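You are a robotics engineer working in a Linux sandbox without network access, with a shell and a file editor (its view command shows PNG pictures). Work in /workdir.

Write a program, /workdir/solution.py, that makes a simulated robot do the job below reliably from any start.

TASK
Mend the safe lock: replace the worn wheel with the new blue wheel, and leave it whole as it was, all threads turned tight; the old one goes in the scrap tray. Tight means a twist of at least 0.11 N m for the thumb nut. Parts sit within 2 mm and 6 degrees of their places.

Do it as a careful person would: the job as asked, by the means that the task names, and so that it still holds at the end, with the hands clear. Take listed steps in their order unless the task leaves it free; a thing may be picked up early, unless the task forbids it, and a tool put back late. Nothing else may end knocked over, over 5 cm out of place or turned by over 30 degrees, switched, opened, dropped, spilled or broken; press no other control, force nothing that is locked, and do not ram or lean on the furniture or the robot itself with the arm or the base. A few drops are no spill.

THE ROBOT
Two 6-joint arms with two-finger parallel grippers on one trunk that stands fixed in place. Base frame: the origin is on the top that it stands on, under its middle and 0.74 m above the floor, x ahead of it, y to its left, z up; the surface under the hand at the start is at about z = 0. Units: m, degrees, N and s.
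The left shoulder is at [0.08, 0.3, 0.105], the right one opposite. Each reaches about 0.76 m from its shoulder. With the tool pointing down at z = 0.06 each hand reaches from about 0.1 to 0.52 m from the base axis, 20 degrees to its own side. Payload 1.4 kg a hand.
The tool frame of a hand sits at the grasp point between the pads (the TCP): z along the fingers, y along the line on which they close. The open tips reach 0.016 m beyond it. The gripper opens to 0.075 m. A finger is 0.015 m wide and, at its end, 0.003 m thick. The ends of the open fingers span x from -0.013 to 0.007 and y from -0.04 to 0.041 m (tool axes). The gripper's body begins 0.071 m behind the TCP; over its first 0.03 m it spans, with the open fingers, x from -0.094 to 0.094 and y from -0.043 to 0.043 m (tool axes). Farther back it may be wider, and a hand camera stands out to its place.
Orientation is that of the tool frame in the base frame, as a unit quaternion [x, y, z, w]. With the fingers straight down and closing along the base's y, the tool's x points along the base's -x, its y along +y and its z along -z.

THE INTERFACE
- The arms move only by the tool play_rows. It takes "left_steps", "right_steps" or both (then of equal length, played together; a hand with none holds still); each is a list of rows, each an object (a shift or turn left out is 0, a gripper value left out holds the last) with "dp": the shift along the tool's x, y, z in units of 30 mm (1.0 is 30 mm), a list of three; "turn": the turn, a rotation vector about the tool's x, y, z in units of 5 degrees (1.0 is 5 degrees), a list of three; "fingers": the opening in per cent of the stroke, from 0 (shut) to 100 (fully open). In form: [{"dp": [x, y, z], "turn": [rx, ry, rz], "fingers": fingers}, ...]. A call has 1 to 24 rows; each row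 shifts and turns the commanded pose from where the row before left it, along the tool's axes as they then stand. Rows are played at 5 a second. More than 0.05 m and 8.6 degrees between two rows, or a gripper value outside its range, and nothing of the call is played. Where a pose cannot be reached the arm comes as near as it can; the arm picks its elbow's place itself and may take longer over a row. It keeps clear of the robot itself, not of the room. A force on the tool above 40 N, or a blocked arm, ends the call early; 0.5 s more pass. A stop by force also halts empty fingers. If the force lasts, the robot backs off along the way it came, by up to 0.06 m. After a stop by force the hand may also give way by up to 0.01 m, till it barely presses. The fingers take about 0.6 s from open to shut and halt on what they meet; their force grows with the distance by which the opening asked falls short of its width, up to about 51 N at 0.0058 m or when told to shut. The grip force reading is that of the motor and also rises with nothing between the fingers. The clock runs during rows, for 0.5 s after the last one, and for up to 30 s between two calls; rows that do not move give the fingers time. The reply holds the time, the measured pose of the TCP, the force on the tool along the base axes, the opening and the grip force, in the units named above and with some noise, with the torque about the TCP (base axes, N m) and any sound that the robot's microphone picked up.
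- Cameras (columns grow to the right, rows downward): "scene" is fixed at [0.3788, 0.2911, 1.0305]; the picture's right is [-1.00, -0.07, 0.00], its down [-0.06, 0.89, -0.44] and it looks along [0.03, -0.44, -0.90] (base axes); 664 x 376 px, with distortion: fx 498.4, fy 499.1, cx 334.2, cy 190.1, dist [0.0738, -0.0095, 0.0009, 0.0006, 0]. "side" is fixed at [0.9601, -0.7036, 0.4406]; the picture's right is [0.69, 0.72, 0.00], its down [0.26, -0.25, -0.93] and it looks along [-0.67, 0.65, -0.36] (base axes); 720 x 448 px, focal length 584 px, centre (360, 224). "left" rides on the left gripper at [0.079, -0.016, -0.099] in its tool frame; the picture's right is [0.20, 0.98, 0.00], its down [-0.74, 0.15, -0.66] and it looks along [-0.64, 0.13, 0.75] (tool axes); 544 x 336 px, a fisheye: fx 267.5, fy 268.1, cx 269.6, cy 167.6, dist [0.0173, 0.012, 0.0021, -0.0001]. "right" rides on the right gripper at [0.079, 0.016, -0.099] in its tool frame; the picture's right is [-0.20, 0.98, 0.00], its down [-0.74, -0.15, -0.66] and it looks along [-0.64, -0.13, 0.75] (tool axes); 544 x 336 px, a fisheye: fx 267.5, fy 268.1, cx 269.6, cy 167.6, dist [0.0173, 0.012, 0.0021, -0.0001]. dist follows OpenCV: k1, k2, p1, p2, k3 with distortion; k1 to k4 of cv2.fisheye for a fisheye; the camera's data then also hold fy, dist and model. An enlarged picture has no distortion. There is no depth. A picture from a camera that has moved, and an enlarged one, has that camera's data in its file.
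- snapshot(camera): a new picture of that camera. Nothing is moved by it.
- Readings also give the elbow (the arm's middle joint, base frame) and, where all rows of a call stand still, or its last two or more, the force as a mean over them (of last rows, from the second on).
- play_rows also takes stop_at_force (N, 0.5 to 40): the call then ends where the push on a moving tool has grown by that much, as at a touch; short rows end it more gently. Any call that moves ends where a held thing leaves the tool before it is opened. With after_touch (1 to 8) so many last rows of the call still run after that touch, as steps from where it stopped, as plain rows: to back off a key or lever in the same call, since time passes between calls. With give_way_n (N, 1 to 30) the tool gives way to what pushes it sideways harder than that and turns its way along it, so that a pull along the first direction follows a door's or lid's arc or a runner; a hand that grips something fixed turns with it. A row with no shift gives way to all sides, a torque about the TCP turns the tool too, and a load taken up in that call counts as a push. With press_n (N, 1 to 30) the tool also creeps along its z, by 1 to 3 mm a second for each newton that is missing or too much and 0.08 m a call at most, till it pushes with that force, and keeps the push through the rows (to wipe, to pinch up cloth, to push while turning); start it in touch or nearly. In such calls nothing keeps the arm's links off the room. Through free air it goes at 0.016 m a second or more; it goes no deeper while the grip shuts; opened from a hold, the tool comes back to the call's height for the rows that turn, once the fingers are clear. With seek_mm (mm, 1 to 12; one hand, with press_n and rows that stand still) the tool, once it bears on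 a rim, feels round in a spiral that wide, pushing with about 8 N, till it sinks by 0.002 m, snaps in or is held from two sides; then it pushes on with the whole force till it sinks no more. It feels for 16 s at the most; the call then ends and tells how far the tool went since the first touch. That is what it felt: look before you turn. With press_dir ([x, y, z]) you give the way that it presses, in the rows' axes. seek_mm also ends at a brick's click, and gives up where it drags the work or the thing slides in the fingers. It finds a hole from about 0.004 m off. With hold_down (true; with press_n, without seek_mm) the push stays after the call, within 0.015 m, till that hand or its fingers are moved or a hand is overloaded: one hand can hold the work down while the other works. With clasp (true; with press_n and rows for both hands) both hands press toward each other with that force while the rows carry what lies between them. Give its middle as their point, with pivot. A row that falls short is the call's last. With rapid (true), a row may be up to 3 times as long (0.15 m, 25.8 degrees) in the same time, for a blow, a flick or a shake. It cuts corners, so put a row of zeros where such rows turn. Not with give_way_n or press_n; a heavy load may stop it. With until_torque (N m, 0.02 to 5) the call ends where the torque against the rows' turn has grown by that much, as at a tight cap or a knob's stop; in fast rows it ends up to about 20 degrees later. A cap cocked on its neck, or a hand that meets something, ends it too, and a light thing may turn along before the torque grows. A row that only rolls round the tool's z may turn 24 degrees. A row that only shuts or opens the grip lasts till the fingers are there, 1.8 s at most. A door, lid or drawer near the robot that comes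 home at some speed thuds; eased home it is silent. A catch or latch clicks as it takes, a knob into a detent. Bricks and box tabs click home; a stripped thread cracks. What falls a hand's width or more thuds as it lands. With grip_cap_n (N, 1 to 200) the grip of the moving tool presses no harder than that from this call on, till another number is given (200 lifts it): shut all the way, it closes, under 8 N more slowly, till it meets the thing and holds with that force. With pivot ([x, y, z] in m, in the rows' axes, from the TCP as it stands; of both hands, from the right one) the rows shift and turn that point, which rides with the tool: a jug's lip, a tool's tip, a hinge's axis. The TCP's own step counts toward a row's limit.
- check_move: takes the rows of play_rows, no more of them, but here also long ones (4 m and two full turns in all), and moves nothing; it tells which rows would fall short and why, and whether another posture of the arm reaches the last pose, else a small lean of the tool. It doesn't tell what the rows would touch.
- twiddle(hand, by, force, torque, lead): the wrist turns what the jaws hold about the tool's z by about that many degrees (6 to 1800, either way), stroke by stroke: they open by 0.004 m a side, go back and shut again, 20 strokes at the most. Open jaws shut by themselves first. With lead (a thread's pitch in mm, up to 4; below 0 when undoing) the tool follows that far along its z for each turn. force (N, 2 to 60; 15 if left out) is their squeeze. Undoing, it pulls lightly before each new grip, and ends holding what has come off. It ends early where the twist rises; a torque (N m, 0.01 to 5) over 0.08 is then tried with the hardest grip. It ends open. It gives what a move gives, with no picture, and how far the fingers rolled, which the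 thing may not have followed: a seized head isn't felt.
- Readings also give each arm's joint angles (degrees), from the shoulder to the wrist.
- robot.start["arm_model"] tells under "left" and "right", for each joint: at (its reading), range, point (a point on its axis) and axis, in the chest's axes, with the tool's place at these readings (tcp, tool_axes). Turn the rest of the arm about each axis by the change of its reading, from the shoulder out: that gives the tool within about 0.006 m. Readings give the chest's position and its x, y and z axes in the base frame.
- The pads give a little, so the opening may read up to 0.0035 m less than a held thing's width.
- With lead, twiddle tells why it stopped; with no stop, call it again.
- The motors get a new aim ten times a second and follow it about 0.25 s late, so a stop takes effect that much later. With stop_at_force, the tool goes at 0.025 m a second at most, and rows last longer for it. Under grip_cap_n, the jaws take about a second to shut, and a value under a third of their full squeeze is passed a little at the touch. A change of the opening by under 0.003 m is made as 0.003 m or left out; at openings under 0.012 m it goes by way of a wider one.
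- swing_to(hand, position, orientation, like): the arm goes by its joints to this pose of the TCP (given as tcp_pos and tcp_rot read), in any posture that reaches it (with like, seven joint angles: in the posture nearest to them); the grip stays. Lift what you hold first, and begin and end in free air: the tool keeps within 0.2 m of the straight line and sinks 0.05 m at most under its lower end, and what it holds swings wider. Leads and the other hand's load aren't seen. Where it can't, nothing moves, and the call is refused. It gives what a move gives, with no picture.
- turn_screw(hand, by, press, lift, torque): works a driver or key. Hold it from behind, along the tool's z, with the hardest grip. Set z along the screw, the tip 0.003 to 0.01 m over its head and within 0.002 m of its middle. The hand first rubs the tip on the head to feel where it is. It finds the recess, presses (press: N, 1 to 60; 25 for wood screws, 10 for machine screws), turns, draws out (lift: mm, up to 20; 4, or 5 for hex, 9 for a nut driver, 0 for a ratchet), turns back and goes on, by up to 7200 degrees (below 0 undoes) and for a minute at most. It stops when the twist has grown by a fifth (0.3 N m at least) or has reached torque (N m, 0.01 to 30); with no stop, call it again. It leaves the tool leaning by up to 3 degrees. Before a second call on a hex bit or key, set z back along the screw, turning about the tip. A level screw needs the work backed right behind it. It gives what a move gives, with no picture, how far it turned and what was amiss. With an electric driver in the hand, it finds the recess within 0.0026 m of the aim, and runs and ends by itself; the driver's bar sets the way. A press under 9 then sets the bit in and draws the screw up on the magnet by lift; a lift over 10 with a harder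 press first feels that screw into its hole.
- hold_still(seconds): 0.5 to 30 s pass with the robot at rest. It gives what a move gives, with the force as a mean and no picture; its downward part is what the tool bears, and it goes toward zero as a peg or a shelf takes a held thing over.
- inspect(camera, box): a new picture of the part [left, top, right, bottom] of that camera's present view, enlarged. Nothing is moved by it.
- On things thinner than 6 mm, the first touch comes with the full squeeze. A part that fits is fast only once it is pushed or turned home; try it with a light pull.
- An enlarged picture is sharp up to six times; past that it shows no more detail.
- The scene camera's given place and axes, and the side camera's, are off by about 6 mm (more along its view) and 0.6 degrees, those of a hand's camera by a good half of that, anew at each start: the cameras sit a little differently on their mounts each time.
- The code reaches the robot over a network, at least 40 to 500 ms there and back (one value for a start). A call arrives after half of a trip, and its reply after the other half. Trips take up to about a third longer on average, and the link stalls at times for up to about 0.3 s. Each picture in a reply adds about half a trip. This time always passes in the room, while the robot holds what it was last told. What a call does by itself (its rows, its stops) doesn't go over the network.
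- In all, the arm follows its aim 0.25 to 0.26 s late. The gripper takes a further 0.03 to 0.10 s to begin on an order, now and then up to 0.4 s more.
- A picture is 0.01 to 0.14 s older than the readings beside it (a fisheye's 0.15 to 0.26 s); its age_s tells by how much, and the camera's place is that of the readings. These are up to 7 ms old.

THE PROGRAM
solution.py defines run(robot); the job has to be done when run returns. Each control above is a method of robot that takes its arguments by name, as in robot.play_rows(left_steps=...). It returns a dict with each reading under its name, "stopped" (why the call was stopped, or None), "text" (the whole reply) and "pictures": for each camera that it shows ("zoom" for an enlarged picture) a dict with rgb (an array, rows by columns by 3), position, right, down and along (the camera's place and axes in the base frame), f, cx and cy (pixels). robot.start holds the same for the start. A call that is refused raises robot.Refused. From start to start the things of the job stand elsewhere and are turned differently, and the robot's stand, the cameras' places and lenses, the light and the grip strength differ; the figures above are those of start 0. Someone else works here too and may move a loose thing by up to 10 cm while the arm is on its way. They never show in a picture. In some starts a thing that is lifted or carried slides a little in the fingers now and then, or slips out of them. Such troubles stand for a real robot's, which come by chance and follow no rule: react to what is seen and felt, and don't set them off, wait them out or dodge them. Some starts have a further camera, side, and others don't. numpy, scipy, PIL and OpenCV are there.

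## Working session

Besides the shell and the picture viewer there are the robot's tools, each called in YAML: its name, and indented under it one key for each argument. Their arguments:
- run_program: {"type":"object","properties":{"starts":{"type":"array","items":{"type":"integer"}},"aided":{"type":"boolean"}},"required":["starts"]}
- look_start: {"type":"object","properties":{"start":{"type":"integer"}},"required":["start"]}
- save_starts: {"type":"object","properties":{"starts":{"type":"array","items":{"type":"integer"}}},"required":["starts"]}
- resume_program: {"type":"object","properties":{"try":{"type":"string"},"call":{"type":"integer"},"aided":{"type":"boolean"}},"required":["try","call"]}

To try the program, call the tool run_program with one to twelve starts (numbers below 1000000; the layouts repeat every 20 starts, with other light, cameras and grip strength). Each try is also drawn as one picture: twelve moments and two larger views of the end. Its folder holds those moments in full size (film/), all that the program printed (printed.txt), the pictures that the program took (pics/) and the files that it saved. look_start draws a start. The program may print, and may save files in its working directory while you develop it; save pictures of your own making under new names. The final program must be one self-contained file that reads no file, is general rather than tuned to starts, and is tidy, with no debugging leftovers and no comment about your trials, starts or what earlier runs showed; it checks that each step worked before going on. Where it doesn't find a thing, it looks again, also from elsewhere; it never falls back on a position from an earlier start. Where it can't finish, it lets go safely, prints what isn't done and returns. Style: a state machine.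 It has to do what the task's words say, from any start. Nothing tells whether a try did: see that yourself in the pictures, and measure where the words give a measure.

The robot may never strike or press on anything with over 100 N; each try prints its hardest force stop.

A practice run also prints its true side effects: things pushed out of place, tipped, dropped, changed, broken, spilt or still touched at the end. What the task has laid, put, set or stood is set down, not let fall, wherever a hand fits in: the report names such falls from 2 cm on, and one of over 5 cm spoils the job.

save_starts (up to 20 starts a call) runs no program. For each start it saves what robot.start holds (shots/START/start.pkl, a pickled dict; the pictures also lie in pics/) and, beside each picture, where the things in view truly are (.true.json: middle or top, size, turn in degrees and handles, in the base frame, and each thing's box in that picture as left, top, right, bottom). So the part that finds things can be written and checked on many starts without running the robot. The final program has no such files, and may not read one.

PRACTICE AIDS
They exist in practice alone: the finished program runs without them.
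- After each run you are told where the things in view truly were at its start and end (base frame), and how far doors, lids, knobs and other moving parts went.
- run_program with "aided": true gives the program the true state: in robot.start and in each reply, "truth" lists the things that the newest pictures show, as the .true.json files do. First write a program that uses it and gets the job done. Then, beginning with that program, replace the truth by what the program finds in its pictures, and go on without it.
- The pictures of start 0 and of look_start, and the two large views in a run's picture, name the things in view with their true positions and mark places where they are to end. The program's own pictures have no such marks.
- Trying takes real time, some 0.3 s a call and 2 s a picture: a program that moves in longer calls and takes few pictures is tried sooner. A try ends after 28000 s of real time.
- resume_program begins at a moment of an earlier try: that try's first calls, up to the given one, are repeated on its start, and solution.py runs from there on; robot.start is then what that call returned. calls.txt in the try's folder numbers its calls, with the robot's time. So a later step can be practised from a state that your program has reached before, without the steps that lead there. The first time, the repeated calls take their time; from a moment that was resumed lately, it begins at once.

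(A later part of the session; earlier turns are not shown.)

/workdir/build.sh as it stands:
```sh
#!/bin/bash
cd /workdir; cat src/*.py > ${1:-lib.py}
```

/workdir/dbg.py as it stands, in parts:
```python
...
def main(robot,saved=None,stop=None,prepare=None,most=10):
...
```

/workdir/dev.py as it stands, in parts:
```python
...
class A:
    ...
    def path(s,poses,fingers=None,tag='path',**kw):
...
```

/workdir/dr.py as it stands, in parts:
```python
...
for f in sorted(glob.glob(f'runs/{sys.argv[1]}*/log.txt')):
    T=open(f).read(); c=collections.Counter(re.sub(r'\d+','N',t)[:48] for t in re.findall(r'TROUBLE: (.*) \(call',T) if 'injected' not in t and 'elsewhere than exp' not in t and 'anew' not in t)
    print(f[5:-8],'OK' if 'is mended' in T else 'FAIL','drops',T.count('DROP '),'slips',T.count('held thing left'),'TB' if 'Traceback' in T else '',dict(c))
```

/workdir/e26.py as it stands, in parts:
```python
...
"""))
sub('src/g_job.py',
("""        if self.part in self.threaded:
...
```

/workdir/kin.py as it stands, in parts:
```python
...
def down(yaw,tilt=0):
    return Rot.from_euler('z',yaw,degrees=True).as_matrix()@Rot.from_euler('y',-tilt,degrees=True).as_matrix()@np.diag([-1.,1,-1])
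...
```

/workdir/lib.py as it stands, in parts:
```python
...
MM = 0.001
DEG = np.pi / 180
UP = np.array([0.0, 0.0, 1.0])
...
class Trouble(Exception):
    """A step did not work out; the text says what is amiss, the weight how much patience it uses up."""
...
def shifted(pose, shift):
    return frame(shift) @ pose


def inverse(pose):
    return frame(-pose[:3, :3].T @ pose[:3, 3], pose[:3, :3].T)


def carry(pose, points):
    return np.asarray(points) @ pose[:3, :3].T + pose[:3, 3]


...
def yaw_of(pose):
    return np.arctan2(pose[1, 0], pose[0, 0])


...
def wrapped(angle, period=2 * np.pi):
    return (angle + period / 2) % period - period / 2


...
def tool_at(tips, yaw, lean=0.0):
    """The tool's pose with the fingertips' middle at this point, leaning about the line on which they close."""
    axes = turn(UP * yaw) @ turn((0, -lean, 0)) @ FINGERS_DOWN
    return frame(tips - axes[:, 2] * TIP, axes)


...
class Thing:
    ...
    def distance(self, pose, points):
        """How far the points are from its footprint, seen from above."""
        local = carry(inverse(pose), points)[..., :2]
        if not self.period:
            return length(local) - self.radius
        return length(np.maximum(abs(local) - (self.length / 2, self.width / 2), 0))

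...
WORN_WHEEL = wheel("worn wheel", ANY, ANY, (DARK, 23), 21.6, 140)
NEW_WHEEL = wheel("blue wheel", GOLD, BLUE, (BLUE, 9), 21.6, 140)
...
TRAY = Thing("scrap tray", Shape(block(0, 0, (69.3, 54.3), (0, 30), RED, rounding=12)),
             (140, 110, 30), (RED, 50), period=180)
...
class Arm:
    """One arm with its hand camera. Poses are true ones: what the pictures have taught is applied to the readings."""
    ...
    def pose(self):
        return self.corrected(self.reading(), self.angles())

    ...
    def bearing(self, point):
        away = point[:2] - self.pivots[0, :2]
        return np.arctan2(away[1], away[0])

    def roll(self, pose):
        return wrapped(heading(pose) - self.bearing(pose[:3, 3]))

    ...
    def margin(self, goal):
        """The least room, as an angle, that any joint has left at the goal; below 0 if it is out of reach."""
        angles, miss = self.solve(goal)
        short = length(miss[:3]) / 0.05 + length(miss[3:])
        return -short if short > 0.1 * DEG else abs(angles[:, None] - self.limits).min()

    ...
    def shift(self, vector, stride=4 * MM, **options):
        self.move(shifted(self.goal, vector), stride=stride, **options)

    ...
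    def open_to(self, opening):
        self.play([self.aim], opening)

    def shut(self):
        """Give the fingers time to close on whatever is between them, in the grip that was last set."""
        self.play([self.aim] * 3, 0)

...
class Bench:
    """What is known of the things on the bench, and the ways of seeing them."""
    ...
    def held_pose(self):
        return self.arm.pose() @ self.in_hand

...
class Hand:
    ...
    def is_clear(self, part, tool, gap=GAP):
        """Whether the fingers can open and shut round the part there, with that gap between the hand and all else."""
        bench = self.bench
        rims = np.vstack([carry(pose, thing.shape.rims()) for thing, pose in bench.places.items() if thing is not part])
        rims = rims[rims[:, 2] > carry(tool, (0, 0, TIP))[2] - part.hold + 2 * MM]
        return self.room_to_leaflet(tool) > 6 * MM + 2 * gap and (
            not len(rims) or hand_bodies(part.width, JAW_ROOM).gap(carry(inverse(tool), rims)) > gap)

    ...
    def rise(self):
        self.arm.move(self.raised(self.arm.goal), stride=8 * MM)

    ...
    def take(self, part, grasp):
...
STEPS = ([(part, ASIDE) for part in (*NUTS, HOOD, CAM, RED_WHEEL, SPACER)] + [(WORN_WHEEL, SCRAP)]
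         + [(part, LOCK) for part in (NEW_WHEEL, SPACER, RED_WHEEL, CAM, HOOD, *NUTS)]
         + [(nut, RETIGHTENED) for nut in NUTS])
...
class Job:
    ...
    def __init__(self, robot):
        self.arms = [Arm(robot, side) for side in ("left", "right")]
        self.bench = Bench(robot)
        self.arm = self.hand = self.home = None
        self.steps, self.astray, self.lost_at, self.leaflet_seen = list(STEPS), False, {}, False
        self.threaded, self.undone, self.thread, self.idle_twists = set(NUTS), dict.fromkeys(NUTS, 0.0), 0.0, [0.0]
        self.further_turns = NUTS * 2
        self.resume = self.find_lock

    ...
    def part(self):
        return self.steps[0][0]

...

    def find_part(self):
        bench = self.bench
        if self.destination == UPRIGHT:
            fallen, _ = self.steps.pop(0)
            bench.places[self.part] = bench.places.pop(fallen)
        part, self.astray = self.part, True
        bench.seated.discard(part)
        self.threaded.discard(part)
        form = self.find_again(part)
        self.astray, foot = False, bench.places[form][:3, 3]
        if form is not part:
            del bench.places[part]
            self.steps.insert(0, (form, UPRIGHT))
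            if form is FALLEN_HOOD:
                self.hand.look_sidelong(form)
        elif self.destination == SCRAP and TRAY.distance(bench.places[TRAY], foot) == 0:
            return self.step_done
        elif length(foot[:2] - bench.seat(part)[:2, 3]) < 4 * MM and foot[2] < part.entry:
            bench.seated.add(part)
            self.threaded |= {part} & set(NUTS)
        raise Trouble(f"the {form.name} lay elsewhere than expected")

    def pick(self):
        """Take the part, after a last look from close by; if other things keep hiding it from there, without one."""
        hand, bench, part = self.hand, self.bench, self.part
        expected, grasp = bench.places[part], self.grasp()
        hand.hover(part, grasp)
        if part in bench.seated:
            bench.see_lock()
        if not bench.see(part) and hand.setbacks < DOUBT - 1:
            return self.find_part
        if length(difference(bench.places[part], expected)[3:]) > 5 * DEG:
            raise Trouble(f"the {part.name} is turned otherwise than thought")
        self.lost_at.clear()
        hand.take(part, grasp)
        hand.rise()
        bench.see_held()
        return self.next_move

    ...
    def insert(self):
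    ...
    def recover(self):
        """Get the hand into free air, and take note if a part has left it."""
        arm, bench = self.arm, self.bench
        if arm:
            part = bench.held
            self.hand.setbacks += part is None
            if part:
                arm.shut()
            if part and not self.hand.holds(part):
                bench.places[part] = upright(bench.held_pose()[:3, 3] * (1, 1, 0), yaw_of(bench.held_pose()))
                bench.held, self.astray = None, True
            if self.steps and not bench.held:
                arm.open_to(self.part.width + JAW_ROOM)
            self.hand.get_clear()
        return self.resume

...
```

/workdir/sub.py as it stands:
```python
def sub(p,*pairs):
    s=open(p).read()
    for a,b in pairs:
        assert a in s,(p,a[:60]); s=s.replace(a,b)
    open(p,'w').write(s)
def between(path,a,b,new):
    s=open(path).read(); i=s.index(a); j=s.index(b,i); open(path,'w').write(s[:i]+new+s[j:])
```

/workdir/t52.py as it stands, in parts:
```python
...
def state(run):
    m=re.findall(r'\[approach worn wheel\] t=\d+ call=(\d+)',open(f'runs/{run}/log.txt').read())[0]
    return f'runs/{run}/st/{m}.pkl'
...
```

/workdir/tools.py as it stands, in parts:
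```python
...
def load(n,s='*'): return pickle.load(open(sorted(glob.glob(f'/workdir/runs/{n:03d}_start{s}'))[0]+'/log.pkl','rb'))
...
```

```bash
cd /workdir; cut -c1-125 runs/069_start416/log.txt | sed -n 5,20p; python3 - <<'EOF'
import glob,re,collections,numpy as np
# grasp height error in all recent natural runs: tips z at grip minus (seen z + hold)
hold={'outer thu':4,'bolt-side':4,'hood':20,'drive cam':2.2,'spacer':.5,'red wheel':1.5,'worn whee':1.5,'blue whee':1.5}
E=collections.defaultdict(list)
for f in glob.glob('runs/06[67]*/log.txt')+glob.glob('runs/053*/log.txt'):
    s=int(f.split('start')[1].split('/')[0])%20; L={0:'B',6:'C',15:'D',16:'D'}.get(s,'A')
    for m in re.finditer(r'see (.{4,9}) Arm True \S+ +(?:n\S+ )?\[ *\S+ +\S+ +(\S+?) *\].*\n    grip \S+ (\S+) tips \[ *\S+ +\S+ +(\S+?) *\]',open(f).read()):
        if m[1] in hold: E[L,m[1][:6]].append(float(m[4])-float(m[2])-hold[m[1]])
for k in sorted(E): print(k,len(E[k]),np.round([np.mean(E[k]),np.max(E[k])],1),end='; ')
EOF
```

```text
    see blue whee Arm True 0.98/171 n0.0 [535.7 390.8  11.4] y-134.7 t0 d [-0.4 -0.1  0. ] <blue w [530. 389.  16.] y-135.0 t
   P 6 goal [535.7 390.8  22.1] is [536.4 391.5  19.4] aim-read [-0.2  0.5 -4. ] q [-13.2  56.5  40.7  76.4  92.8  38. ] post
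   P 6 goal [535.7 390.8  22.1] is [535.7 390.3  23.2] aim-read [ 0.1  1.4 -6.7] q [-13.   56.7  39.4  77.6  93.   38.5] post
   P 6 goal [535.7 390.8  22.1] is [537.8 390.2  25.7] aim-read [-1.9  1.8 -9.7] q [-13.   57.1  38.1  78.2  92.9  38.6] post
   P 6 goal [535.7 390.8  22.1] is [533.9 390.   15.8] aim-read [ 0.8  2.1 -1.1] q [-13.1  57.2  40.3  77.2  92.8  38.3] post
   P 6 goal [535.7 390.8  22.1] is [536.7 391.9  20. ] aim-read [-1.1  0.6 -2.9] q [-13.2  56.8  39.9  76.9  92.9  37.9] post
   P 6 goal [535.7 390.8  22.1] is [534.7 390.2  23.1] aim-read [ 0.5  1.9 -5.2] q [-13.1  56.4  40.   77.4  92.9  38.3] post
   P 3 goal [535.7 390.8  13.6] is [534.6 390.4  14.6] aim-read [3.  2.4 8.9] q [-13.1  55.7  43.3  74.7  92.7  38. ] post [-
   P 1 goal [534.6 390.4  14.6] is [534.2 390.1  13.1] aim-read [0.9 1.2 5.5] q [-13.1  55.7  43.8  74.5  92.8  38.1] post [-
   P 1 goal [534.6 390.4  14.6] is [534.7 390.6  15.3] aim-read [0.5 0.8 3.2] q [-13.2  55.7  43.2  74.8  92.7  38.1] post [-
    grip 14.6 45.4 tips [534.7 390.6  15.3] h 45 tilt 6 F [1.3, 0.3, 0.2]
   P 9 goal [534.6 390.4  83.9] is [538.3 391.5  88.6] aim-read [-3.  -0.2  6.6] q [-13.2  54.3  28.7  85.8  92.7  39.1] post
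    held 0.97/151 n0.0 [ 0.7  0.1 -1.  -0.4 -0.3  0. ] #441
[insert blue wheel] t=665 call=441 cpu=2
END t 665.3 calls 441
<green  [410. 198.  14.] y-135.0 t0> <wheel  [410. 198.  19.] y-135.0 t0> <blue w [533. 390.  88.] y-134.0 t5> <wheel  [423. 
('A', 'blue w') 15 [0.3 1.6]; ('A', 'bolt-s') 16 [0.5 2.7]; ('A', 'drive ') 32 [0.5 2.6]; ('A', 'hood') 30 [0.4 1.8]; ('A', 'outer ') 17 [0.4 1. ]; ('A', 'red wh') 30 [0.8 5.6]; ('A', 'spacer') 30 [0.5 1. ]; ('A', 'worn w') 16 [0.7 1.5]; ('B', 'blue w') 2 [-0.1  0.1]; ('B', 'bolt-s') 3 [-0.2  0.7]; ('B', 'drive ') 4 [0.9 2.1]; ('B', 'hood') 4 [0.2 0.8]; ('B', 'outer ') 2 [0.1 0.2]; ('B', 'red wh') 4 [-0.   1.2]; ('B', 'spacer') 4 [0.2 0.5]; ('B', 'worn w') 2 [-0.5 -0.3]; ('C', 'blue w') 3 [1.5 2. ]; ('C', 'bolt-s') 3 [1.1 1.8]; ('C', 'drive ') 6 [0.5 1.7]; ('C', 'hood') 6 [0.8 2.1]; ('C', 'outer ') 5 [0.6 1.3]; ('C', 'red wh') 6 [1.1 2.8]; ('C', 'spacer') 6 [0.9 1.1]; ('C', 'worn w') 3 [1.5 3.8]; ('D', 'blue w') 6 [1.8 7.8]; ('D', 'bolt-s') 4 [0.9 1.6]; ('D', 'drive ') 9 [0.  0.9]; ('D', 'hood') 8 [0.6 1.8]; ('D', 'outer ') 5 [0.1 0.7]; ('D', 'red wh') 8 [0.3 1. ]; ('D', 'spacer') 8 [0.7 1.9]; ('D', 'worn w') 4 [0.5 1.7]; 
```

```bash
cd /workdir; for f in runs/0[3456]*/log.txt; do awk -v f=$f '/^\[/{p=s; s=$1} /DROP worn/{d=$0} /worn wheel: put in/{if(s=="[find_part") print f, d}' $f; done; grep -h "DROP worn" runs/0[56]*/log.txt | cut -c1-80; ls runs/059_start246
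```

```text
runs/039_start66/log.txt 
runs/055_start249/log.txt DROP worn wheel scrap [ 257.2 -216.2   74. ]
runs/059_start262/log.txt DROP worn wheel scrap [ 251.9 -223.7   76.1]
runs/059_start276/log.txt DROP worn wheel scrap [151.2  14.1  73.4]
DROP worn wheel scrap [ 257.2 -216.2   74. ]
DROP worn wheel scrap [ 251.9 -223.7   76.1]
DROP worn wheel pick [296.5  95.3  82.1]
DROP worn wheel scrap [299.5 -15.   80.7]
DROP worn wheel scrap [151.2  14.1  73.4]
bad_327_see.jpg
bad_328_see.jpg
bad_648_held.jpg
bad_749_held.jpg
calls.txt
film
film.png
log.txt
pics
printed.txt
solution.py
st
vw
```

```bash
cd /workdir; for s in 055_start249 059_start262 059_start276; do grep -A8 "DROP worn wheel scrap" runs/$s/log.txt | cut -c1-150; done; cat runs/059_start262/printed.txt; cat > solution.py <<'EOF'
def run(robot):
    robot.hold_still(seconds=1)
EOF
```

```text
DROP worn wheel scrap [ 257.2 -216.2   74. ]
TROUBLE: injected drop (call 487)
[recover worn wheel] t=687 call=487 cpu=35
[find_part worn wheel] t=690 call=490 cpu=35
    see worn whee Arm True 0.94/163 n9.0 [ 259.9 -216.7    8.9] y-59.1 t0 d [-0.1  0.   0. ] <worn w [ 266. -205.    8.] y-59.0 t0> #493
worn wheel: put in the scrap tray
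[approach blue wheel] t=690 call=493 cpu=37
    see blue whee Arm True 0.96/167 n0.0 [242.1 295.7  11.8] y-89.7 t0 d [-1.2  4.9 -0.2] <blue w [250. 300.  16.] y-90.0 t0> #498
[pick blue wheel] t=700 call=498 cpu=37
DROP worn wheel scrap [ 251.9 -223.7   76.1]
TROUBLE: injected drop (call 578)
[recover worn wheel] t=784 call=578 cpu=55
[find_part worn wheel] t=787 call=581 cpu=55
    see worn whee Arm True 0.93/161 n1.0 [ 256.4 -224.1    7.5] y-69.0 t0 d [-0.2  0.1  0. ] <worn w [ 268. -209.    8.] y-69.0 t0> #584
worn wheel: put in the scrap tray
[approach blue wheel] t=788 call=584 cpu=56
    see blue whee Arm True 0.96/167 n-5.0 [237.5 291.   11.8] y-95.3 t0 d [-2.4  3.9 -0.2] <blue w [250. 301.  16.] y-95.0 t0> #589
[pick blue wheel] t=797 call=589 cpu=57
DROP worn wheel scrap [151.2  14.1  73.4]
TROUBLE: injected drop (call 678)
[recover worn wheel] t=931 call=678 cpu=90
[find_part worn wheel] t=934 call=681 cpu=90
    see worn whee Arm True 0.89/155 n0.0 [157.4  10.4   6. ] y108.7 t0 d [ 0.2 -0.4 -0.6] <worn w [174.  20.   8.] y108.0 t0> #684
worn wheel: put in the scrap tray
[approach blue wheel] t=935 call=684 cpu=91
    see blue whee Arm True 0.98/170 n0.5 [521.  378.1  11.9] y-133.8 t0 d [ 4.8 -0.9 -0.1] <blue w [530. 389.  16.] y-135.0 t0> #689
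[pick blue wheel] t=944 call=689 cpu=92
left 0 drops 8
```

resume_program:
  try: "055_start249"
  call: 490
  aided: true

```text
start 249: the program ran to its end; ended at 691 s after 1 calls; force stops 0; side effects: sl worn was dropped, not set down; picture: runs/070_start249/film.png
truly, at the start (base frame, m): blue wheel middle [0.25, 0.3, 0.016], turned -90.0 degrees; lock hood middle [0.3, 0.08, 0.03], turned -90.0 degrees; thumb nut middle [0.3, 0.122, 0.058], turned -90.0 degrees; thumb nut middle [0.3, 0.038, 0.058], turned -90.0 degrees; scrap top [0.27, -0.22, 0.004], turned -90.0 degrees; scrap tray middle [0.27, -0.22, 0.015], turned -90.0 degrees; relocker box middle [0.66, -0.42, 0.035], turned -90.0 degrees; leaflet middle [0.626, 0.044, 0.133], turned -93.0 degrees; dial ring box middle [0.66, 0.56, 0.055], turned -89.0 degrees
truly, at the end (base frame, m): green wheel middle [0.3, 0.08, 0.014], turned -90.0 degrees; wheel spacer middle [0.3, 0.08, 0.019], turned -90.0 degrees; blue wheel middle [0.25, 0.3, 0.016], turned -90.0 degrees; drive cam middle [0.301, -0.056, 0.004], turned -90.0 degrees; lock hood middle [0.169, -0.005, 0.022], turned -90.0 degrees; thumb nut middle [0.216, 0.143, 0.007], turned -3.0 degrees; thumb nut middle [0.191, 0.088, 0.007], turned -7.0 degrees; worn wheel middle [0.266, -0.205, 0.008], turned -59.0 degrees; scrap top [0.27, -0.22, 0.004], turned -90.0 degrees; scrap tray middle [0.27, -0.22, 0.015], turned -90.0 degrees; relocker box middle [0.66, -0.42, 0.035], turned -90.0 degrees; leaflet middle [0.626, 0.044, 0.133], turned -93.0 degrees
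```

```bash
cd /workdir; cat > e28.py <<'EOF'
from sub import sub
sub('src/g_job.py',
("""        self.steps, self.astray, self.lost_at, self.leaflet_seen = list(STEPS), False, {}, False
""","""        self.steps, self.lost_at = list(STEPS), {}
        self.astray = self.slipped = self.leaflet_seen = False
"""),
("""    def find_part(self):
        bench = self.bench
""","""    def find_part(self):
        \"\"\"Find a part that has gone astray. Even one that fell into its place is taken again and set down.\"\"\"
        bench = self.bench
"""),
("""TRAY.distance(bench.places[TRAY], foot) == 0:
            return self.step_done
""","""TRAY.distance(bench.places[TRAY], foot) == 0:
            if not self.slipped or self.hand.setbacks > 1:
                return self.step_done
"""),
("""        hand.take(part, grasp)
        hand.rise()
""","""        hand.take(part, grasp)
        self.slipped = False
        hand.rise()
"""),
("""                bench.held, self.astray = None, True
""","""                bench.held, self.astray, self.slipped = None, True, True
"""))
EOF
python3 e28.py; ./build.sh; cat > solution.py <<'EOF'
import sys,os; sys.path.insert(0,'/workdir')
import dbg
from lib import *
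def run(robot):
    s=int(os.getcwd().split('start')[-1]); r,c={249:('055',490),276:('059',681),262:('059',581)}[s]
    dbg.main(robot,saved=f'/workdir/runs/{r}_start{s}/st/{c}.pkl',prepare=lambda job,R:setattr(job,'slipped',True),stop=lambda job,name:job.part is NEW_WHEEL)
EOF
```

```text
(no output)
```

resume_program:
  try: "055_start249"
  call: 490
  aided: true

```text
start 249: the program ran to its end; ended at 740 s after 45 calls; force stops 0; side effects: none; picture: runs/071_start249/film.png
truly, at the start (base frame, m): blue wheel middle [0.25, 0.3, 0.016], turned -90.0 degrees; lock hood middle [0.3, 0.08, 0.03], turned -90.0 degrees; thumb nut middle [0.3, 0.122, 0.058], turned -90.0 degrees; thumb nut middle [0.3, 0.038, 0.058], turned -90.0 degrees; scrap top [0.27, -0.22, 0.004], turned -90.0 degrees; scrap tray middle [0.27, -0.22, 0.015], turned -90.0 degrees; relocker box middle [0.66, -0.42, 0.035], turned -90.0 degrees; leaflet middle [0.626, 0.044, 0.133], turned -93.0 degrees; dial ring box middle [0.66, 0.56, 0.055], turned -89.0 degrees
truly, at the end (base frame, m): 
TROUBLE: the worn wheel lay elsewhere than expected (call 494)
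END t 738.8 calls 534
```

```bash
cd /workdir; cut -c1-150 runs/071_start249/log.txt | head -22; cat > exp72.py <<'EOF'
"""drops the worn wheel over the tray"""
import dbg,lib,numpy as np,os,zlib,io,contextlib
from lib import *
def go(robot):
    rng=np.random.default_rng(zlib.crc32(os.path.basename(os.getcwd()).encode())); done=[0]; see0=Bench.see
    def see(b,thing,*a):
        ok=see0(b,thing,*a)
        if thing is TRAY and b.held and not done[0]:
            done[0]=1; arm=b.arm; arm.shift(np.r_[rng.uniform(-20,5),rng.uniform(-22,22),0]*MM,stride=10*MM)
            print('DROP',b.held_pose()[:3,3]/MM); arm.open_to(52*MM); arm.shut(); raise Trouble('injected drop')
        return ok
    Bench.see=see
    with contextlib.redirect_stdout(io.StringIO()): job=dbg.main(robot,most=20,stop=lambda job,name:job.part is NEW_WHEEL)
    print('left',len(job.steps),'slipped',job.slipped)
EOF
cat > solution.py <<'EOF'
import sys; sys.path.insert(0,'/workdir')
import exp72
def run(robot): exp72.go(robot)
EOF
```

```text
[find_part worn wheel] t=691 call=491 cpu=0
    see worn whee Arm True 0.96/167 n9.0 [ 260.  -216.9    8.6] y-59.1 t0 d [-0.2  0.3 -2.3]  #494
TROUBLE: the worn wheel lay elsewhere than expected (call 494)
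[recover worn wheel] t=692 call=494 cpu=2
[approach worn wheel] t=696 call=497 cpu=2
    see worn whee Arm True 0.95/165 n0.5 [ 260.9 -217.3    9.5] y-58.6 t0 d [ 0.9 -0.4  0.9]  #504
[pick worn wheel] t=701 call=504 cpu=4
    see worn whee Arm True 0.89/155 n-0.5 [ 262.6 -216.5    8.8] y-59.1 t0 d [ 1.6  0.8 -0.7]  #509
    grip 13.4 45.2 tips [ 261.1 -215.8   13.1] h -59 tilt 30 F [1.2, -2.6, 0.1]
    held 0.91/139 n0.0 [-0.2 -0.  -0.1  0.6 -1.7 -0.2] #518
[scrap worn wheel] t=721 call=518 cpu=6
    see scrap tra Arm True 0.81/119x6  [ 266.4 -231.7    5.6] y-88.9 t0 d [2.3 1.  0.3]  #523
    grip 51.6 44.9 tips [ 259.3 -212.4   37.2] h -69 tilt 20 F [-0.6, 2.3, -0.7]
    lower [8. 3.] short 2.8 at [ 259.9 -214.    27.7] F [1.8, -5.6, 0.8]
    lower [8. 3.] short -5.6 at [ 259.3 -212.4   13.9] F [1.9, -5.5, -0.1]
    lower [8. 3.] short 2.9 at [ 258.9 -211.6    8.9] F [1.3, -3.6, 2.5]
    lower [8. 3.] short 7.5 at [ 258.9 -211.7    8.4] F [1.4, -4.2, 4.3]
    see worn whee Arm True 0.97/168 n0.5 [ 258.2 -211.8    9.2] y-69.2 t0 d [ 1.3 -0.9  3.9]  #534
worn wheel: put in the scrap tray
[approach blue wheel] t=739 call=534 cpu=7
END t 738.8 calls 534
```

run_program:
  starts: [420,440,426,446,435,421]
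  aided: true

```text
start 420: the program ran to its end; ended at 692 s after 464 calls; force stops 0; side effects: sl worn was dropped, not set down; picture: runs/072_start420/film.png
truly, at the start (base frame, m): blue wheel middle [0.15, -0.1, 0.016], turned 0.0 degrees; lock hood middle [0.37, -0.05, 0.03], turned 0.0 degrees; thumb nut middle [0.328, -0.05, 0.058], turned 0.0 degrees; thumb nut middle [0.412, -0.05, 0.058], turned 0.0 degrees; scrap top [0.67, -0.08, 0.004], turned 0.0 degrees; leaflet middle [0.374, 0.134, 0.133], turned -8.0 degrees; scrap tray middle [0.67, -0.08, 0.015], turned 0.0 degrees
truly, at the end (base frame, m): green wheel middle [0.37, -0.05, 0.014], turned 0.0 degrees; wheel spacer middle [0.37, -0.05, 0.019], turned 0.0 degrees; blue wheel middle [0.15, -0.1, 0.016], turned 0.0 degrees; wheel spacer middle [0.245, -0.116, 0.002], turned 30.0 degrees; red wheel middle [0.256, -0.255, 0.004], turned -60.0 degrees; drive cam middle [0.234, -0.068, 0.004], turned -29.0 degrees; lock hood middle [0.266, -0.18, 0.022], turned 0.0 degrees; thumb nut middle [0.39, -0.163, 0.007], turned 46.0 degrees; thumb nut middle [0.351, -0.135, 0.007], turned -58.0 degrees; worn wheel middle [0.659, -0.059, 0.008], turned 20.0 degrees; scrap top [0.67, -0.08, 0.004], turned 0.0 degrees; scrap tray middle [0.67, -0.08, 0.015], turned 0.0 degrees; leaflet middle [0.374, 0.134, 0.133], turned -8.0 degrees
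left 9 slipped True

start 440: the program ran to its end; ended at 674 s after 446 calls; force stops 0; side effects: sl worn was dropped, not set down; picture: runs/072_start440/film.png
truly, at the start (base frame, m): blue wheel middle [0.15, -0.1, 0.016], turned 0.0 degrees; lock hood middle [0.37, -0.05, 0.03], turned 0.0 degrees; thumb nut middle [0.328, -0.05, 0.058], turned 0.0 degrees; thumb nut middle [0.412, -0.05, 0.058], turned 0.0 degrees; scrap top [0.67, -0.08, 0.004], turned 0.0 degrees; leaflet middle [0.374, 0.134, 0.133], turned -8.0 degrees; scrap tray middle [0.67, -0.08, 0.015], turned 0.0 degrees
truly, at the end (base frame, m): green wheel middle [0.37, -0.05, 0.014], turned 0.0 degrees; wheel spacer middle [0.37, -0.05, 0.019], turned 0.0 degrees; blue wheel middle [0.15, -0.1, 0.016], turned 0.0 degrees; red wheel middle [0.23, -0.057, 0.004], turned 0.0 degrees; drive cam middle [0.341, -0.175, 0.004], turned 60.0 degrees; lock hood middle [0.456, -0.181, 0.022], turned 0.0 degrees; thumb nut middle [0.31, -0.134, 0.007], turned 59.0 degrees; thumb nut middle [0.371, -0.135, 0.007], turned -59.0 degrees; worn wheel middle [0.666, -0.085, 0.008], turned 21.0 degrees; scrap top [0.67, -0.08, 0.004], turned 0.0 degrees; scrap tray middle [0.67, -0.08, 0.015], turned 0.0 degrees; leaflet middle [0.374, 0.134, 0.133], turned -8.0 degrees
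left 9 slipped True

start 426: the program ran to its end; ended at 651 s after 452 calls; force stops 0; side effects: none; picture: runs/072_start426/film.png
truly, at the start (base frame, m): blue wheel middle [0.1, -0.05, 0.016], turned 0.0 degrees; lock hood middle [0.32, 0.0, 0.03], turned 0.0 degrees; thumb nut middle [0.278, 0.0, 0.058], turned 0.0 degrees; thumb nut middle [0.362, 0.0, 0.058], turned 0.0 degrees; scrap top [0.62, -0.03, 0.004], turned 0.0 degrees; leaflet middle [0.434, 0.202, 0.133], turned 14.0 degrees; scrap tray middle [0.62, -0.03, 0.015], turned 0.0 degrees
truly, at the end (base frame, m): green wheel middle [0.32, 0.0, 0.014], turned 0.0 degrees; wheel spacer middle [0.32, 0.0, 0.019], turned 0.0 degrees; blue wheel middle [0.1, -0.05, 0.016], turned 0.0 degrees; wheel spacer middle [0.211, -0.081, 0.002], turned 0.0 degrees; red wheel middle [0.181, -0.002, 0.004], turned 0.0 degrees; drive cam middle [0.387, -0.088, 0.004], turned 0.0 degrees; lock hood middle [0.422, -0.158, 0.022], turned 0.0 degrees; thumb nut middle [0.26, -0.086, 0.007], turned 81.0 degrees; thumb nut middle [0.34, -0.116, 0.007], turned 83.0 degrees; worn wheel middle [0.602, -0.041, 0.008], turned 13.0 degrees; scrap top [0.62, -0.03, 0.004], turned 0.0 degrees; scrap tray middle [0.62, -0.03, 0.015], turned 0.0 degrees; leaflet middle [0.434, 0.202, 0.133], turned 14.0 degrees
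left 9 slipped False

start 446: the program ran to its end; ended at 747 s after 455 calls; force stops 0; side effects: sl worn was dropped, not set down; picture: runs/072_start446/film.png
truly, at the start (base frame, m): blue wheel middle [0.1, -0.05, 0.016], turned 0.0 degrees; lock hood middle [0.32, 0.0, 0.03], turned 0.0 degrees; thumb nut middle [0.278, 0.0, 0.058], turned 0.0 degrees; thumb nut middle [0.362, 0.0, 0.058], turned 0.0 degrees; scrap top [0.62, -0.03, 0.004], turned 0.0 degrees; leaflet middle [0.434, 0.201, 0.133], turned 14.0 degrees; scrap tray middle [0.62, -0.03, 0.015], turned 0.0 degrees
truly, at the end (base frame, m): green wheel middle [0.32, 0.0, 0.014], turned 0.0 degrees; wheel spacer middle [0.32, 0.0, 0.019], turned 0.0 degrees; blue wheel middle [0.1, -0.05, 0.016], turned 0.0 degrees; wheel spacer middle [0.26, -0.13, 0.002], turned 30.0 degrees; red wheel middle [0.187, -0.065, 0.004], turned 0.0 degrees; drive cam middle [0.186, -0.001, 0.004], turned 1.0 degrees; lock hood middle [0.437, -0.209, 0.022], turned 0.0 degrees; thumb nut middle [0.3, -0.1, 0.007], turned 82.0 degrees; thumb nut middle [0.249, -0.086, 0.007], turned 79.0 degrees; worn wheel middle [0.604, -0.029, 0.008], turned 27.0 degrees; scrap top [0.621, -0.03, 0.004], turned 0.0 degrees; scrap tray middle [0.621, -0.03, 0.015], turned 0.0 degrees; leaflet middle [0.434, 0.201, 0.133], turned 14.0 degrees
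left 9 slipped True

start 435: the program ran to its end; ended at 839 s after 476 calls; force stops 0; side effects: none; picture: runs/072_start435/film.png
truly, at the start (base frame, m): blue wheel middle [0.53, 0.389, 0.016], turned -135.0 degrees; lock hood middle [0.41, 0.198, 0.03], turned -135.0 degrees; thumb nut middle [0.44, 0.228, 0.058], turned -135.0 degrees; thumb nut middle [0.38, 0.168, 0.058], turned -135.0 degrees; scrap top [0.177, 0.007, 0.004], turned -135.0 degrees; relocker box middle [0.311, -0.41, 0.035], turned -135.0 degrees; leaflet middle [0.626, 0.041, 0.133], turned -155.0 degrees; scrap tray middle [0.177, 0.007, 0.015], turned -135.0 degrees
truly, at the end (base frame, m): green wheel middle [0.41, 0.198, 0.014], turned -135.0 degrees; wheel spacer middle [0.41, 0.198, 0.019], turned -135.0 degrees; blue wheel middle [0.53, 0.389, 0.016], turned -135.0 degrees; wheel spacer middle [0.492, 0.301, 0.002], turned -135.0 degrees; red wheel middle [0.283, 0.206, 0.004], turned -135.0 degrees; drive cam middle [0.316, 0.103, 0.004], turned -135.0 degrees; lock hood middle [0.407, 0.379, 0.022], turned -135.0 degrees; thumb nut middle [0.34, 0.248, 0.007], turned -52.0 degrees; thumb nut middle [0.378, 0.287, 0.007], turned -51.0 degrees; worn wheel middle [0.169, 0.027, 0.008], turned 104.0 degrees; scrap top [0.177, 0.007, 0.004], turned -135.0 degrees; scrap tray middle [0.177, 0.007, 0.015], turned -135.0 degrees; relocker box middle [0.311, -0.41, 0.035], turned -135.0 degrees; leaflet middle [0.626, 0.041, 0.133], turned -155.0 degrees
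left 9 slipped False

start 421: the program ran to its end; ended at 741 s after 459 calls; force stops 0; side effects: none; picture: runs/072_start421/film.png
truly, at the start (base frame, m): blue wheel middle [0.25, 0.3, 0.016], turned -90.0 degrees; lock hood middle [0.3, 0.08, 0.03], turned -90.0 degrees; thumb nut middle [0.3, 0.122, 0.058], turned -90.0 degrees; thumb nut middle [0.3, 0.038, 0.058], turned -90.0 degrees; scrap top [0.27, -0.22, 0.004], turned -90.0 degrees; scrap tray middle [0.27, -0.22, 0.015], turned -90.0 degrees; leaflet middle [0.554, -0.043, 0.133], turned -80.0 degrees; relocker box middle [0.66, -0.42, 0.035], turned -90.0 degrees; dial ring box middle [0.66, 0.56, 0.055], turned -89.0 degrees
truly, at the end (base frame, m): green wheel middle [0.3, 0.08, 0.014], turned -90.0 degrees; wheel spacer middle [0.3, 0.08, 0.019], turned -90.0 degrees; blue wheel middle [0.25, 0.3, 0.016], turned -90.0 degrees; lock hood middle [0.171, -0.036, 0.022], turned -90.0 degrees; thumb nut middle [0.214, 0.141, 0.007], turned -7.0 degrees; thumb nut middle [0.184, 0.062, 0.007], turned -3.0 degrees; worn wheel middle [0.261, -0.202, 0.008], turned -68.0 degrees; scrap top [0.27, -0.221, 0.004], turned -90.0 degrees; scrap tray middle [0.27, -0.221, 0.015], turned -90.0 degrees; leaflet middle [0.554, -0.043, 0.133], turned -80.0 degrees; relocker box middle [0.66, -0.42, 0.035], turned -90.0 degrees
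left 9 slipped False
```

```bash
cd /workdir; cat > t90.py <<'EOF'
import dbg,pickle,glob,re
from dbg import *
Arm.fouls_robot=lambda a,g:False
for s in 420,440,446,426:
    T=open(f'runs/072_start{s}/log.txt').read(); i=T.index('DROP'); c=re.findall(r'\[approach worn wheel\] t=\d+ call=(\d+)',T[i:])[0]
    print(s,re.findall(r'TROUBLE: (.*) \(',T[i:]))
    job,name,n=pickle.load(open(f'runs/072_start{s}/st/{c}.pkl','rb')); h,b,a=job.hand,job.bench,job.arm; part=WORN_WHEEL; pose=b.places[part]
    print(' at',pose[:3,3]/MM,'in tray',carry(inverse(b.places[TRAY]),pose[:3,3])/MM,'bearing-yaw',wrapped(a.bearing(pose[:3,3])-yaw_of(pose))/DEG)
    for lean in range(20,62,5):
        tips=UP*(part.hold+6*MM*abs(np.sin(lean*DEG))); res=[]
        for deg in range(-180,180,6):
            tool=pose@tool_at(tips,deg*DEG,lean*DEG); m=min(a.margin(shifted(tool,UP*z)) for z in(0,15*MM))
            if m>2*DEG and abs(a.roll(tool))<110*DEG: res.append((deg,max([g for g in(-9,-2,.5,3) if h.is_clear(part,tool,g*MM)],default=-99)))
        print('  ',lean,res)
EOF
python3 t90.py | cut -c1-220
```

```text
420 ['injected drop', 'the worn wheel lay elsewhere than expected', 'the fingers cannot get at the worn wheel']
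 at [670.8 -57.7   3.8] in tray [-13.4  23.6   4.2] bearing-yaw 2.107843755133772
   20 []
   25 []
   30 []
   35 []
   40 []
   45 [(-18, -9), (-12, -9), (-6, -9), (0, -9), (6, -9), (12, -2), (18, -2), (24, 0.5)]
   50 [(-30, -9), (-24, -9), (-18, -9), (-12, -9), (-6, -9), (0, -9), (6, -2), (12, -2), (18, 0.5), (24, 0.5), (30, 0.5), (36, 0.5)]
   55 [(-42, -99), (-36, -9), (-30, -9), (-24, -9), (-18, -9), (-12, -9), (-6, -9), (0, -2), (6, -2), (12, -2), (18, -2), (24, -2), (30, -2), (36, -2), (42, -2)]
   60 [(-42, -99), (-36, -99), (-30, -9), (-24, -9), (-18, -9), (-12, -9), (-6, -9), (0, -9), (6, -9), (12, -9), (18, -9), (24, -9), (30, -9), (36, -9), (42, -9), (48, -2)]
440 ['injected drop', 'the worn wheel lay elsewhere than expected', 'the fingers cannot get at the worn wheel']
 at [659.4 -73.    2.4] in tray [-5.4 -4.4  3.8] bearing-yaw 0.04207335537126339
   20 []
   25 []
   30 []
   35 []
   40 []
   45 [(-24, 3), (-18, 3), (-12, 3), (-6, 0.5), (0, 0.5), (6, -2), (12, -2), (18, -2), (24, -2)]
   50 [(-36, 3), (-30, 3), (-24, 3), (-18, 3), (-12, 0.5), (-6, -2), (0, -2), (6, -2), (12, -2), (18, -2), (24, -2), (30, -2), (36, -2)]
   55 [(-42, -2), (-36, 0.5), (-30, 3), (-24, 3), (-18, 0.5), (-12, -2), (-6, -2), (0, -9), (6, -9), (12, -9), (18, -9), (24, -9), (30, -9), (36, -9), (42, -9)]
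   60 [(-48, -99), (-42, -9), (-36, 0.5), (-30, 0.5), (-24, 3), (-18, -2), (-12, -2), (-6, -9), (0, -9), (6, -9), (12, -9), (18, -9), (24, -9), (30, -9), (36, -9), (42, -9), (48, -9)]
446 ['injected drop', 'the worn wheel lay elsewhere than expected', 'the worn wheel lay elsewhere than expected']
 at [595.6 -22.    6.4] in tray [-18.4   1.5   3.8] bearing-yaw 1.5002141192215297
   20 []
   25 []
   30 []
   35 [(-24, 3), (-18, 3), (-12, 3), (-6, 3), (0, 3), (6, 3), (12, 3), (18, 3), (24, 3)]
   40 [(-36, 3), (-30, 3), (-24, 3), (-18, 3), (-12, 3), (-6, 3), (0, 3), (6, 3), (12, 0.5), (18, 0.5), (24, 0.5), (30, 0.5), (36, 0.5)]
   45 [(-48, 0.5), (-42, 0.5), (-36, 3), (-30, 3), (-24, 3), (-18, 3), (-12, 3), (-6, 3), (0, 0.5), (6, 0.5), (12, 0.5), (18, 0.5), (24, -2), (30, -2), (36, -2), (42, 0.5), (48, 0.5)]
   50 [(-48, 0.5), (-42, 0.5), (-36, 3), (-30, 3), (-24, 3), (-18, 3), (-12, 3), (-6, 0.5), (0, 0.5), (6, -2), (12, -2), (18, -2), (24, -2), (30, -2), (36, -2), (42, -2), (48, 0.5), (54, 0.5)]
   55 [(-54, -2), (-48, -2), (-42, -2), (-36, 0.5), (-30, 3), (-24, 3), (-18, 0.5), (-12, -2), (-6, -2), (0, -2), (6, -9), (12, -9), (18, -9), (24, -9), (30, -9), (36, -9), (42, -2), (48, -2), (54, 0.5)]
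   60 [(-60, -9), (-54, -9), (-48, -9), (-42, -9), (-36, -2), (-30, -2), (-24, -2), (-18, -2), (-12, -9), (-6, -9), (0, -9), (6, -9), (12, -9), (18, -9), (24, -9), (30, -9), (36, -9), (42, -9), (48, -9), (54, -2), (60, 0
426 ['injected drop', 'the worn wheel lay elsewhere than expected']
 at [618.8 -13.6   6.9] in tray [-13.8  19.    4.8] bearing-yaw 2.3057696369767817
   20 []
   25 []
   30 []
   35 [(-6, -2), (0, -2), (6, 0.5)]
   40 [(-30, -9), (-24, -9), (-18, -2), (-12, -2), (-6, 0.5), (0, 0.5), (6, 0.5), (12, 0.5), (18, 3), (24, 3), (30, 3), (36, 3)]
   45 [(-36, -9), (-30, -9), (-24, -9), (-18, -2), (-12, 0.5), (-6, 0.5), (0, 0.5), (6, 0.5), (12, 3), (18, 3), (24, 3), (30, 3), (36, 3), (42, 3)]
   50 [(-42, -9), (-36, -9), (-30, -9), (-24, -9), (-18, -2), (-12, 0.5), (-6, 0.5), (0, 0.5), (6, 0.5), (12, 0.5), (18, 0.5), (24, 0.5), (30, 0.5), (36, 0.5), (42, 0.5), (48, 3)]
   55 [(-48, -9), (-42, -9), (-36, -9), (-30, -9), (-24, -9), (-18, -9), (-12, -2), (-6, 0.5), (0, 0.5), (6, -2), (12, -2), (18, -2), (24, -2), (30, -2), (36, -2), (42, -2), (48, 0.5), (54, 0.5)]
   60 [(-54, -9), (-48, -9), (-42, -9), (-36, -9), (-30, -9), (-24, -9), (-18, -9), (-12, -2), (-6, -2), (0, -9), (6, -9), (12, -9), (18, -9), (24, -9), (30, -9), (36, -9), (42, -2), (48, -2), (54, 0.5), (60, 0.5)]
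```

```bash
cd /workdir; awk '/DROP/,0' runs/072_start446/log.txt | cut -c1-160 | head -16;  awk '/DROP/,0' runs/072_start440/log.txt | grep -E "^\[" | tr '\n' ' '; awk '/DROP/,0' runs/072_start420/log.txt | grep -E "^\[" | tr '\n' ' '
```

```text
DROP [582.1 -27.5  83.6]
TROUBLE: injected drop (call 413)
[recover worn wheel] t=695 call=413 cpu=21
[find_part worn wheel] t=700 call=417 cpu=21
    see worn whee Arm True 0.94/163 n0.0 [595.6 -22.    6.4] y25.9 t0 d [-0.1 -0.4  0.1] <worn w [604. -29.   8.] y27.0 t0> #420
TROUBLE: the worn wheel lay elsewhere than expected (call 420)
[recover worn wheel] t=701 call=420 cpu=23
[approach worn wheel] t=707 call=423 cpu=23
    see worn whee Arm True 0.95/166 n-0.5 [595.  -23.1   6.4] y25.4 t0 d [-0.6 -1.2  0.1] <worn w [604. -29.   8.] y27.0 t0> #430
[pick worn wheel] t=713 call=430 cpu=25
    see worn whee Arm False 0.48/84  [595.  -23.1   6.4] <worn w [604. -29.   8.] y27.0 t0> #435
[find_part worn wheel] t=720 call=435 cpu=27
    see worn whee Arm True 0.94/164 n0.0 [594.6 -23.3   5.1] y25.4 t0 d [-0.  -0.3 -0.1] <worn w [604. -29.   8.] y27.0 t0> #438
TROUBLE: the worn wheel lay elsewhere than expected (call 438)
[recover worn wheel] t=723 call=438 cpu=28
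[approach worn wheel] t=729 call=441 cpu=28
[recover worn wheel] t=650 call=429 cpu=25 [find_part worn wheel] t=654 call=433 cpu=25 [recover worn wheel] t=655 call=436 cpu=26 [approach worn wheel] t=660 call=439 cpu=26 [recover worn wheel] t=660 call=439 cpu=34 [find_part worn wheel] t=670 call=442 cpu=34 [approach blue wheel] t=672 call=445 cpu=36 [recover worn wheel] t=672 call=447 cpu=44 [find_part worn wheel] t=676 call=451 cpu=44 [recover worn wheel] t=677 call=454 cpu=45 [approach worn wheel] t=681 call=457 cpu=45 [recover worn wheel] t=681 call=457 cpu=50 [find_part worn wheel] t=689 call=460 cpu=50 [approach blue wheel] t=690 call=463 cpu=52 
```

```bash
cd /workdir && cat solution.py && ls src && wc -l src/*.py && grep -n "def choose_grasp" -A48 src/*.py | head -100
```

```text
import sys; sys.path.insert(0,'/workdir')
import exp72
def run(robot): exp72.go(robot)
a_geometry.py
b_vision.py
c_models.py
d_arm.py
e_bench.py
f_hands.py
g_job.py
  104 src/a_geometry.py
  328 src/b_vision.py
  137 src/c_models.py
  324 src/d_arm.py
  252 src/e_bench.py
  341 src/f_hands.py
  426 src/g_job.py
 1912 total
src/f_hands.py:49:    def choose_grasp(self, part, *poses, gap=GAP):
src/f_hands.py-50-        """The most upright grasp that suits all these poses of the part, or None; setbacks make it try other sides."""
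src/f_hands.py-51-        favoured = wrapped(self.setbacks // 2 * 66, 180)
src/f_hands.py-52-        turns = [0] if part.period else sorted(range(-90, 90, 6), key=lambda degrees: abs(degrees - favoured))
src/f_hands.py-53-        for lean, margin in [(0, 4), (6, 4), (0, 1)] + [(lean, 2) for lean in (-6, 12, -12, 20, -20, 30, -30, 40)]:
src/f_hands.py-54-            tips = UP * (part.hold + 6 * MM * abs(np.sin(lean * DEG)))
src/f_hands.py-55-            for degrees, back in itertools.product(turns, (0, 180)):
src/f_hands.py-56-                grasp = inverse(tool_at(tips, (degrees + back) * DEG, lean * DEG))
src/f_hands.py-57-                if all(self.suits(part, grasp, pose, margin * DEG, gap) for pose in poses):
src/f_hands.py-58-                    return grasp
src/f_hands.py-59-        return None
src/f_hands.py-60-
src/f_hands.py-61-    def choose_spot(self, part, avoid=()):
src/f_hands.py-62-        """A pose on the bare bench to which the held part can go, and from which it can be taken further."""
src/f_hands.py-63-        bench = self.bench
src/f_hands.py-64-        onward = part.grasps if isinstance(part, Fallen) else [self.choose_grasp(part, bench.seat(part))]
src/f_hands.py-65-        for point in bench.free_spots(part, avoid):
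src/f_hands.py-66-            for swing in 0, 30, -30, 60, -60, 90, -90, 135, -135, 180:
src/f_hands.py-67-                pose = upright(point, yaw_of(bench.places[BASE]) + swing * DEG)
src/f_hands.py-68-                if self.suits(part, bench.in_hand, pose, 4 * DEG) and any(
src/f_hands.py-69-                        grasp is None or self.suits(part, grasp, pose, 4 * DEG) for grasp in onward):
src/f_hands.py-70-                    return pose
src/f_hands.py-71-        raise Trouble(f"there is no room on the bench for the {part.name}")
src/f_hands.py-72-
src/f_hands.py-73-    def choose_strokes(self, tips):
src/f_hands.py-74-        """The tool's poses over the widest clockwise stroke that the arm can make round a nut."""
src/f_hands.py-75-        arm, best = self.arm, []
src/f_hands.py-76-        for lean in 0, 8, -8, 16:
src/f_hands.py-77-            poses = [tool_at(tips, arm.bearing(tips) - k * STROKE_STEP, lean * DEG) for k in range(-15, 16)]
src/f_hands.py-78-            for fine, run in itertools.groupby(poses, lambda pose: arm.margin(shifted(pose, UP * 10 * MM)) > 1.5 * DEG):
src/f_hands.py-79-                best = max(best, list(run) if fine else [], key=len)
src/f_hands.py-80-            if len(best) > 18:
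src/f_hands.py-81-                break
src/f_hands.py-82-        if len(best) < 6:
src/f_hands.py-83-            raise Trouble("a thumb nut is out of the arm's reach")
src/f_hands.py-84-        spare = max(0, len(best) - 24) // 2
src/f_hands.py-85-        return best[spare:spare + 24]
src/f_hands.py-86-
src/f_hands.py-87-    # -- moving
src/f_hands.py-88-
src/f_hands.py-89-    def lowest(self, tool):
src/f_hands.py-90-        bench = self.bench
src/f_hands.py-91-        tips = carry(tool, (0, 0, TIP))[2]
src/f_hands.py-92-        return min(tips, carry(tool @ bench.in_hand, bench.held.shape.rims())[:, 2].min()) if bench.held else tips
src/f_hands.py-93-
src/f_hands.py-94-    def raised(self, tool):
src/f_hands.py-95-        return shifted(tool, UP * max(0, CLEAR_HEIGHT - self.lowest(tool)))
src/f_hands.py-96-
src/f_hands.py-97-    def rise(self):
```

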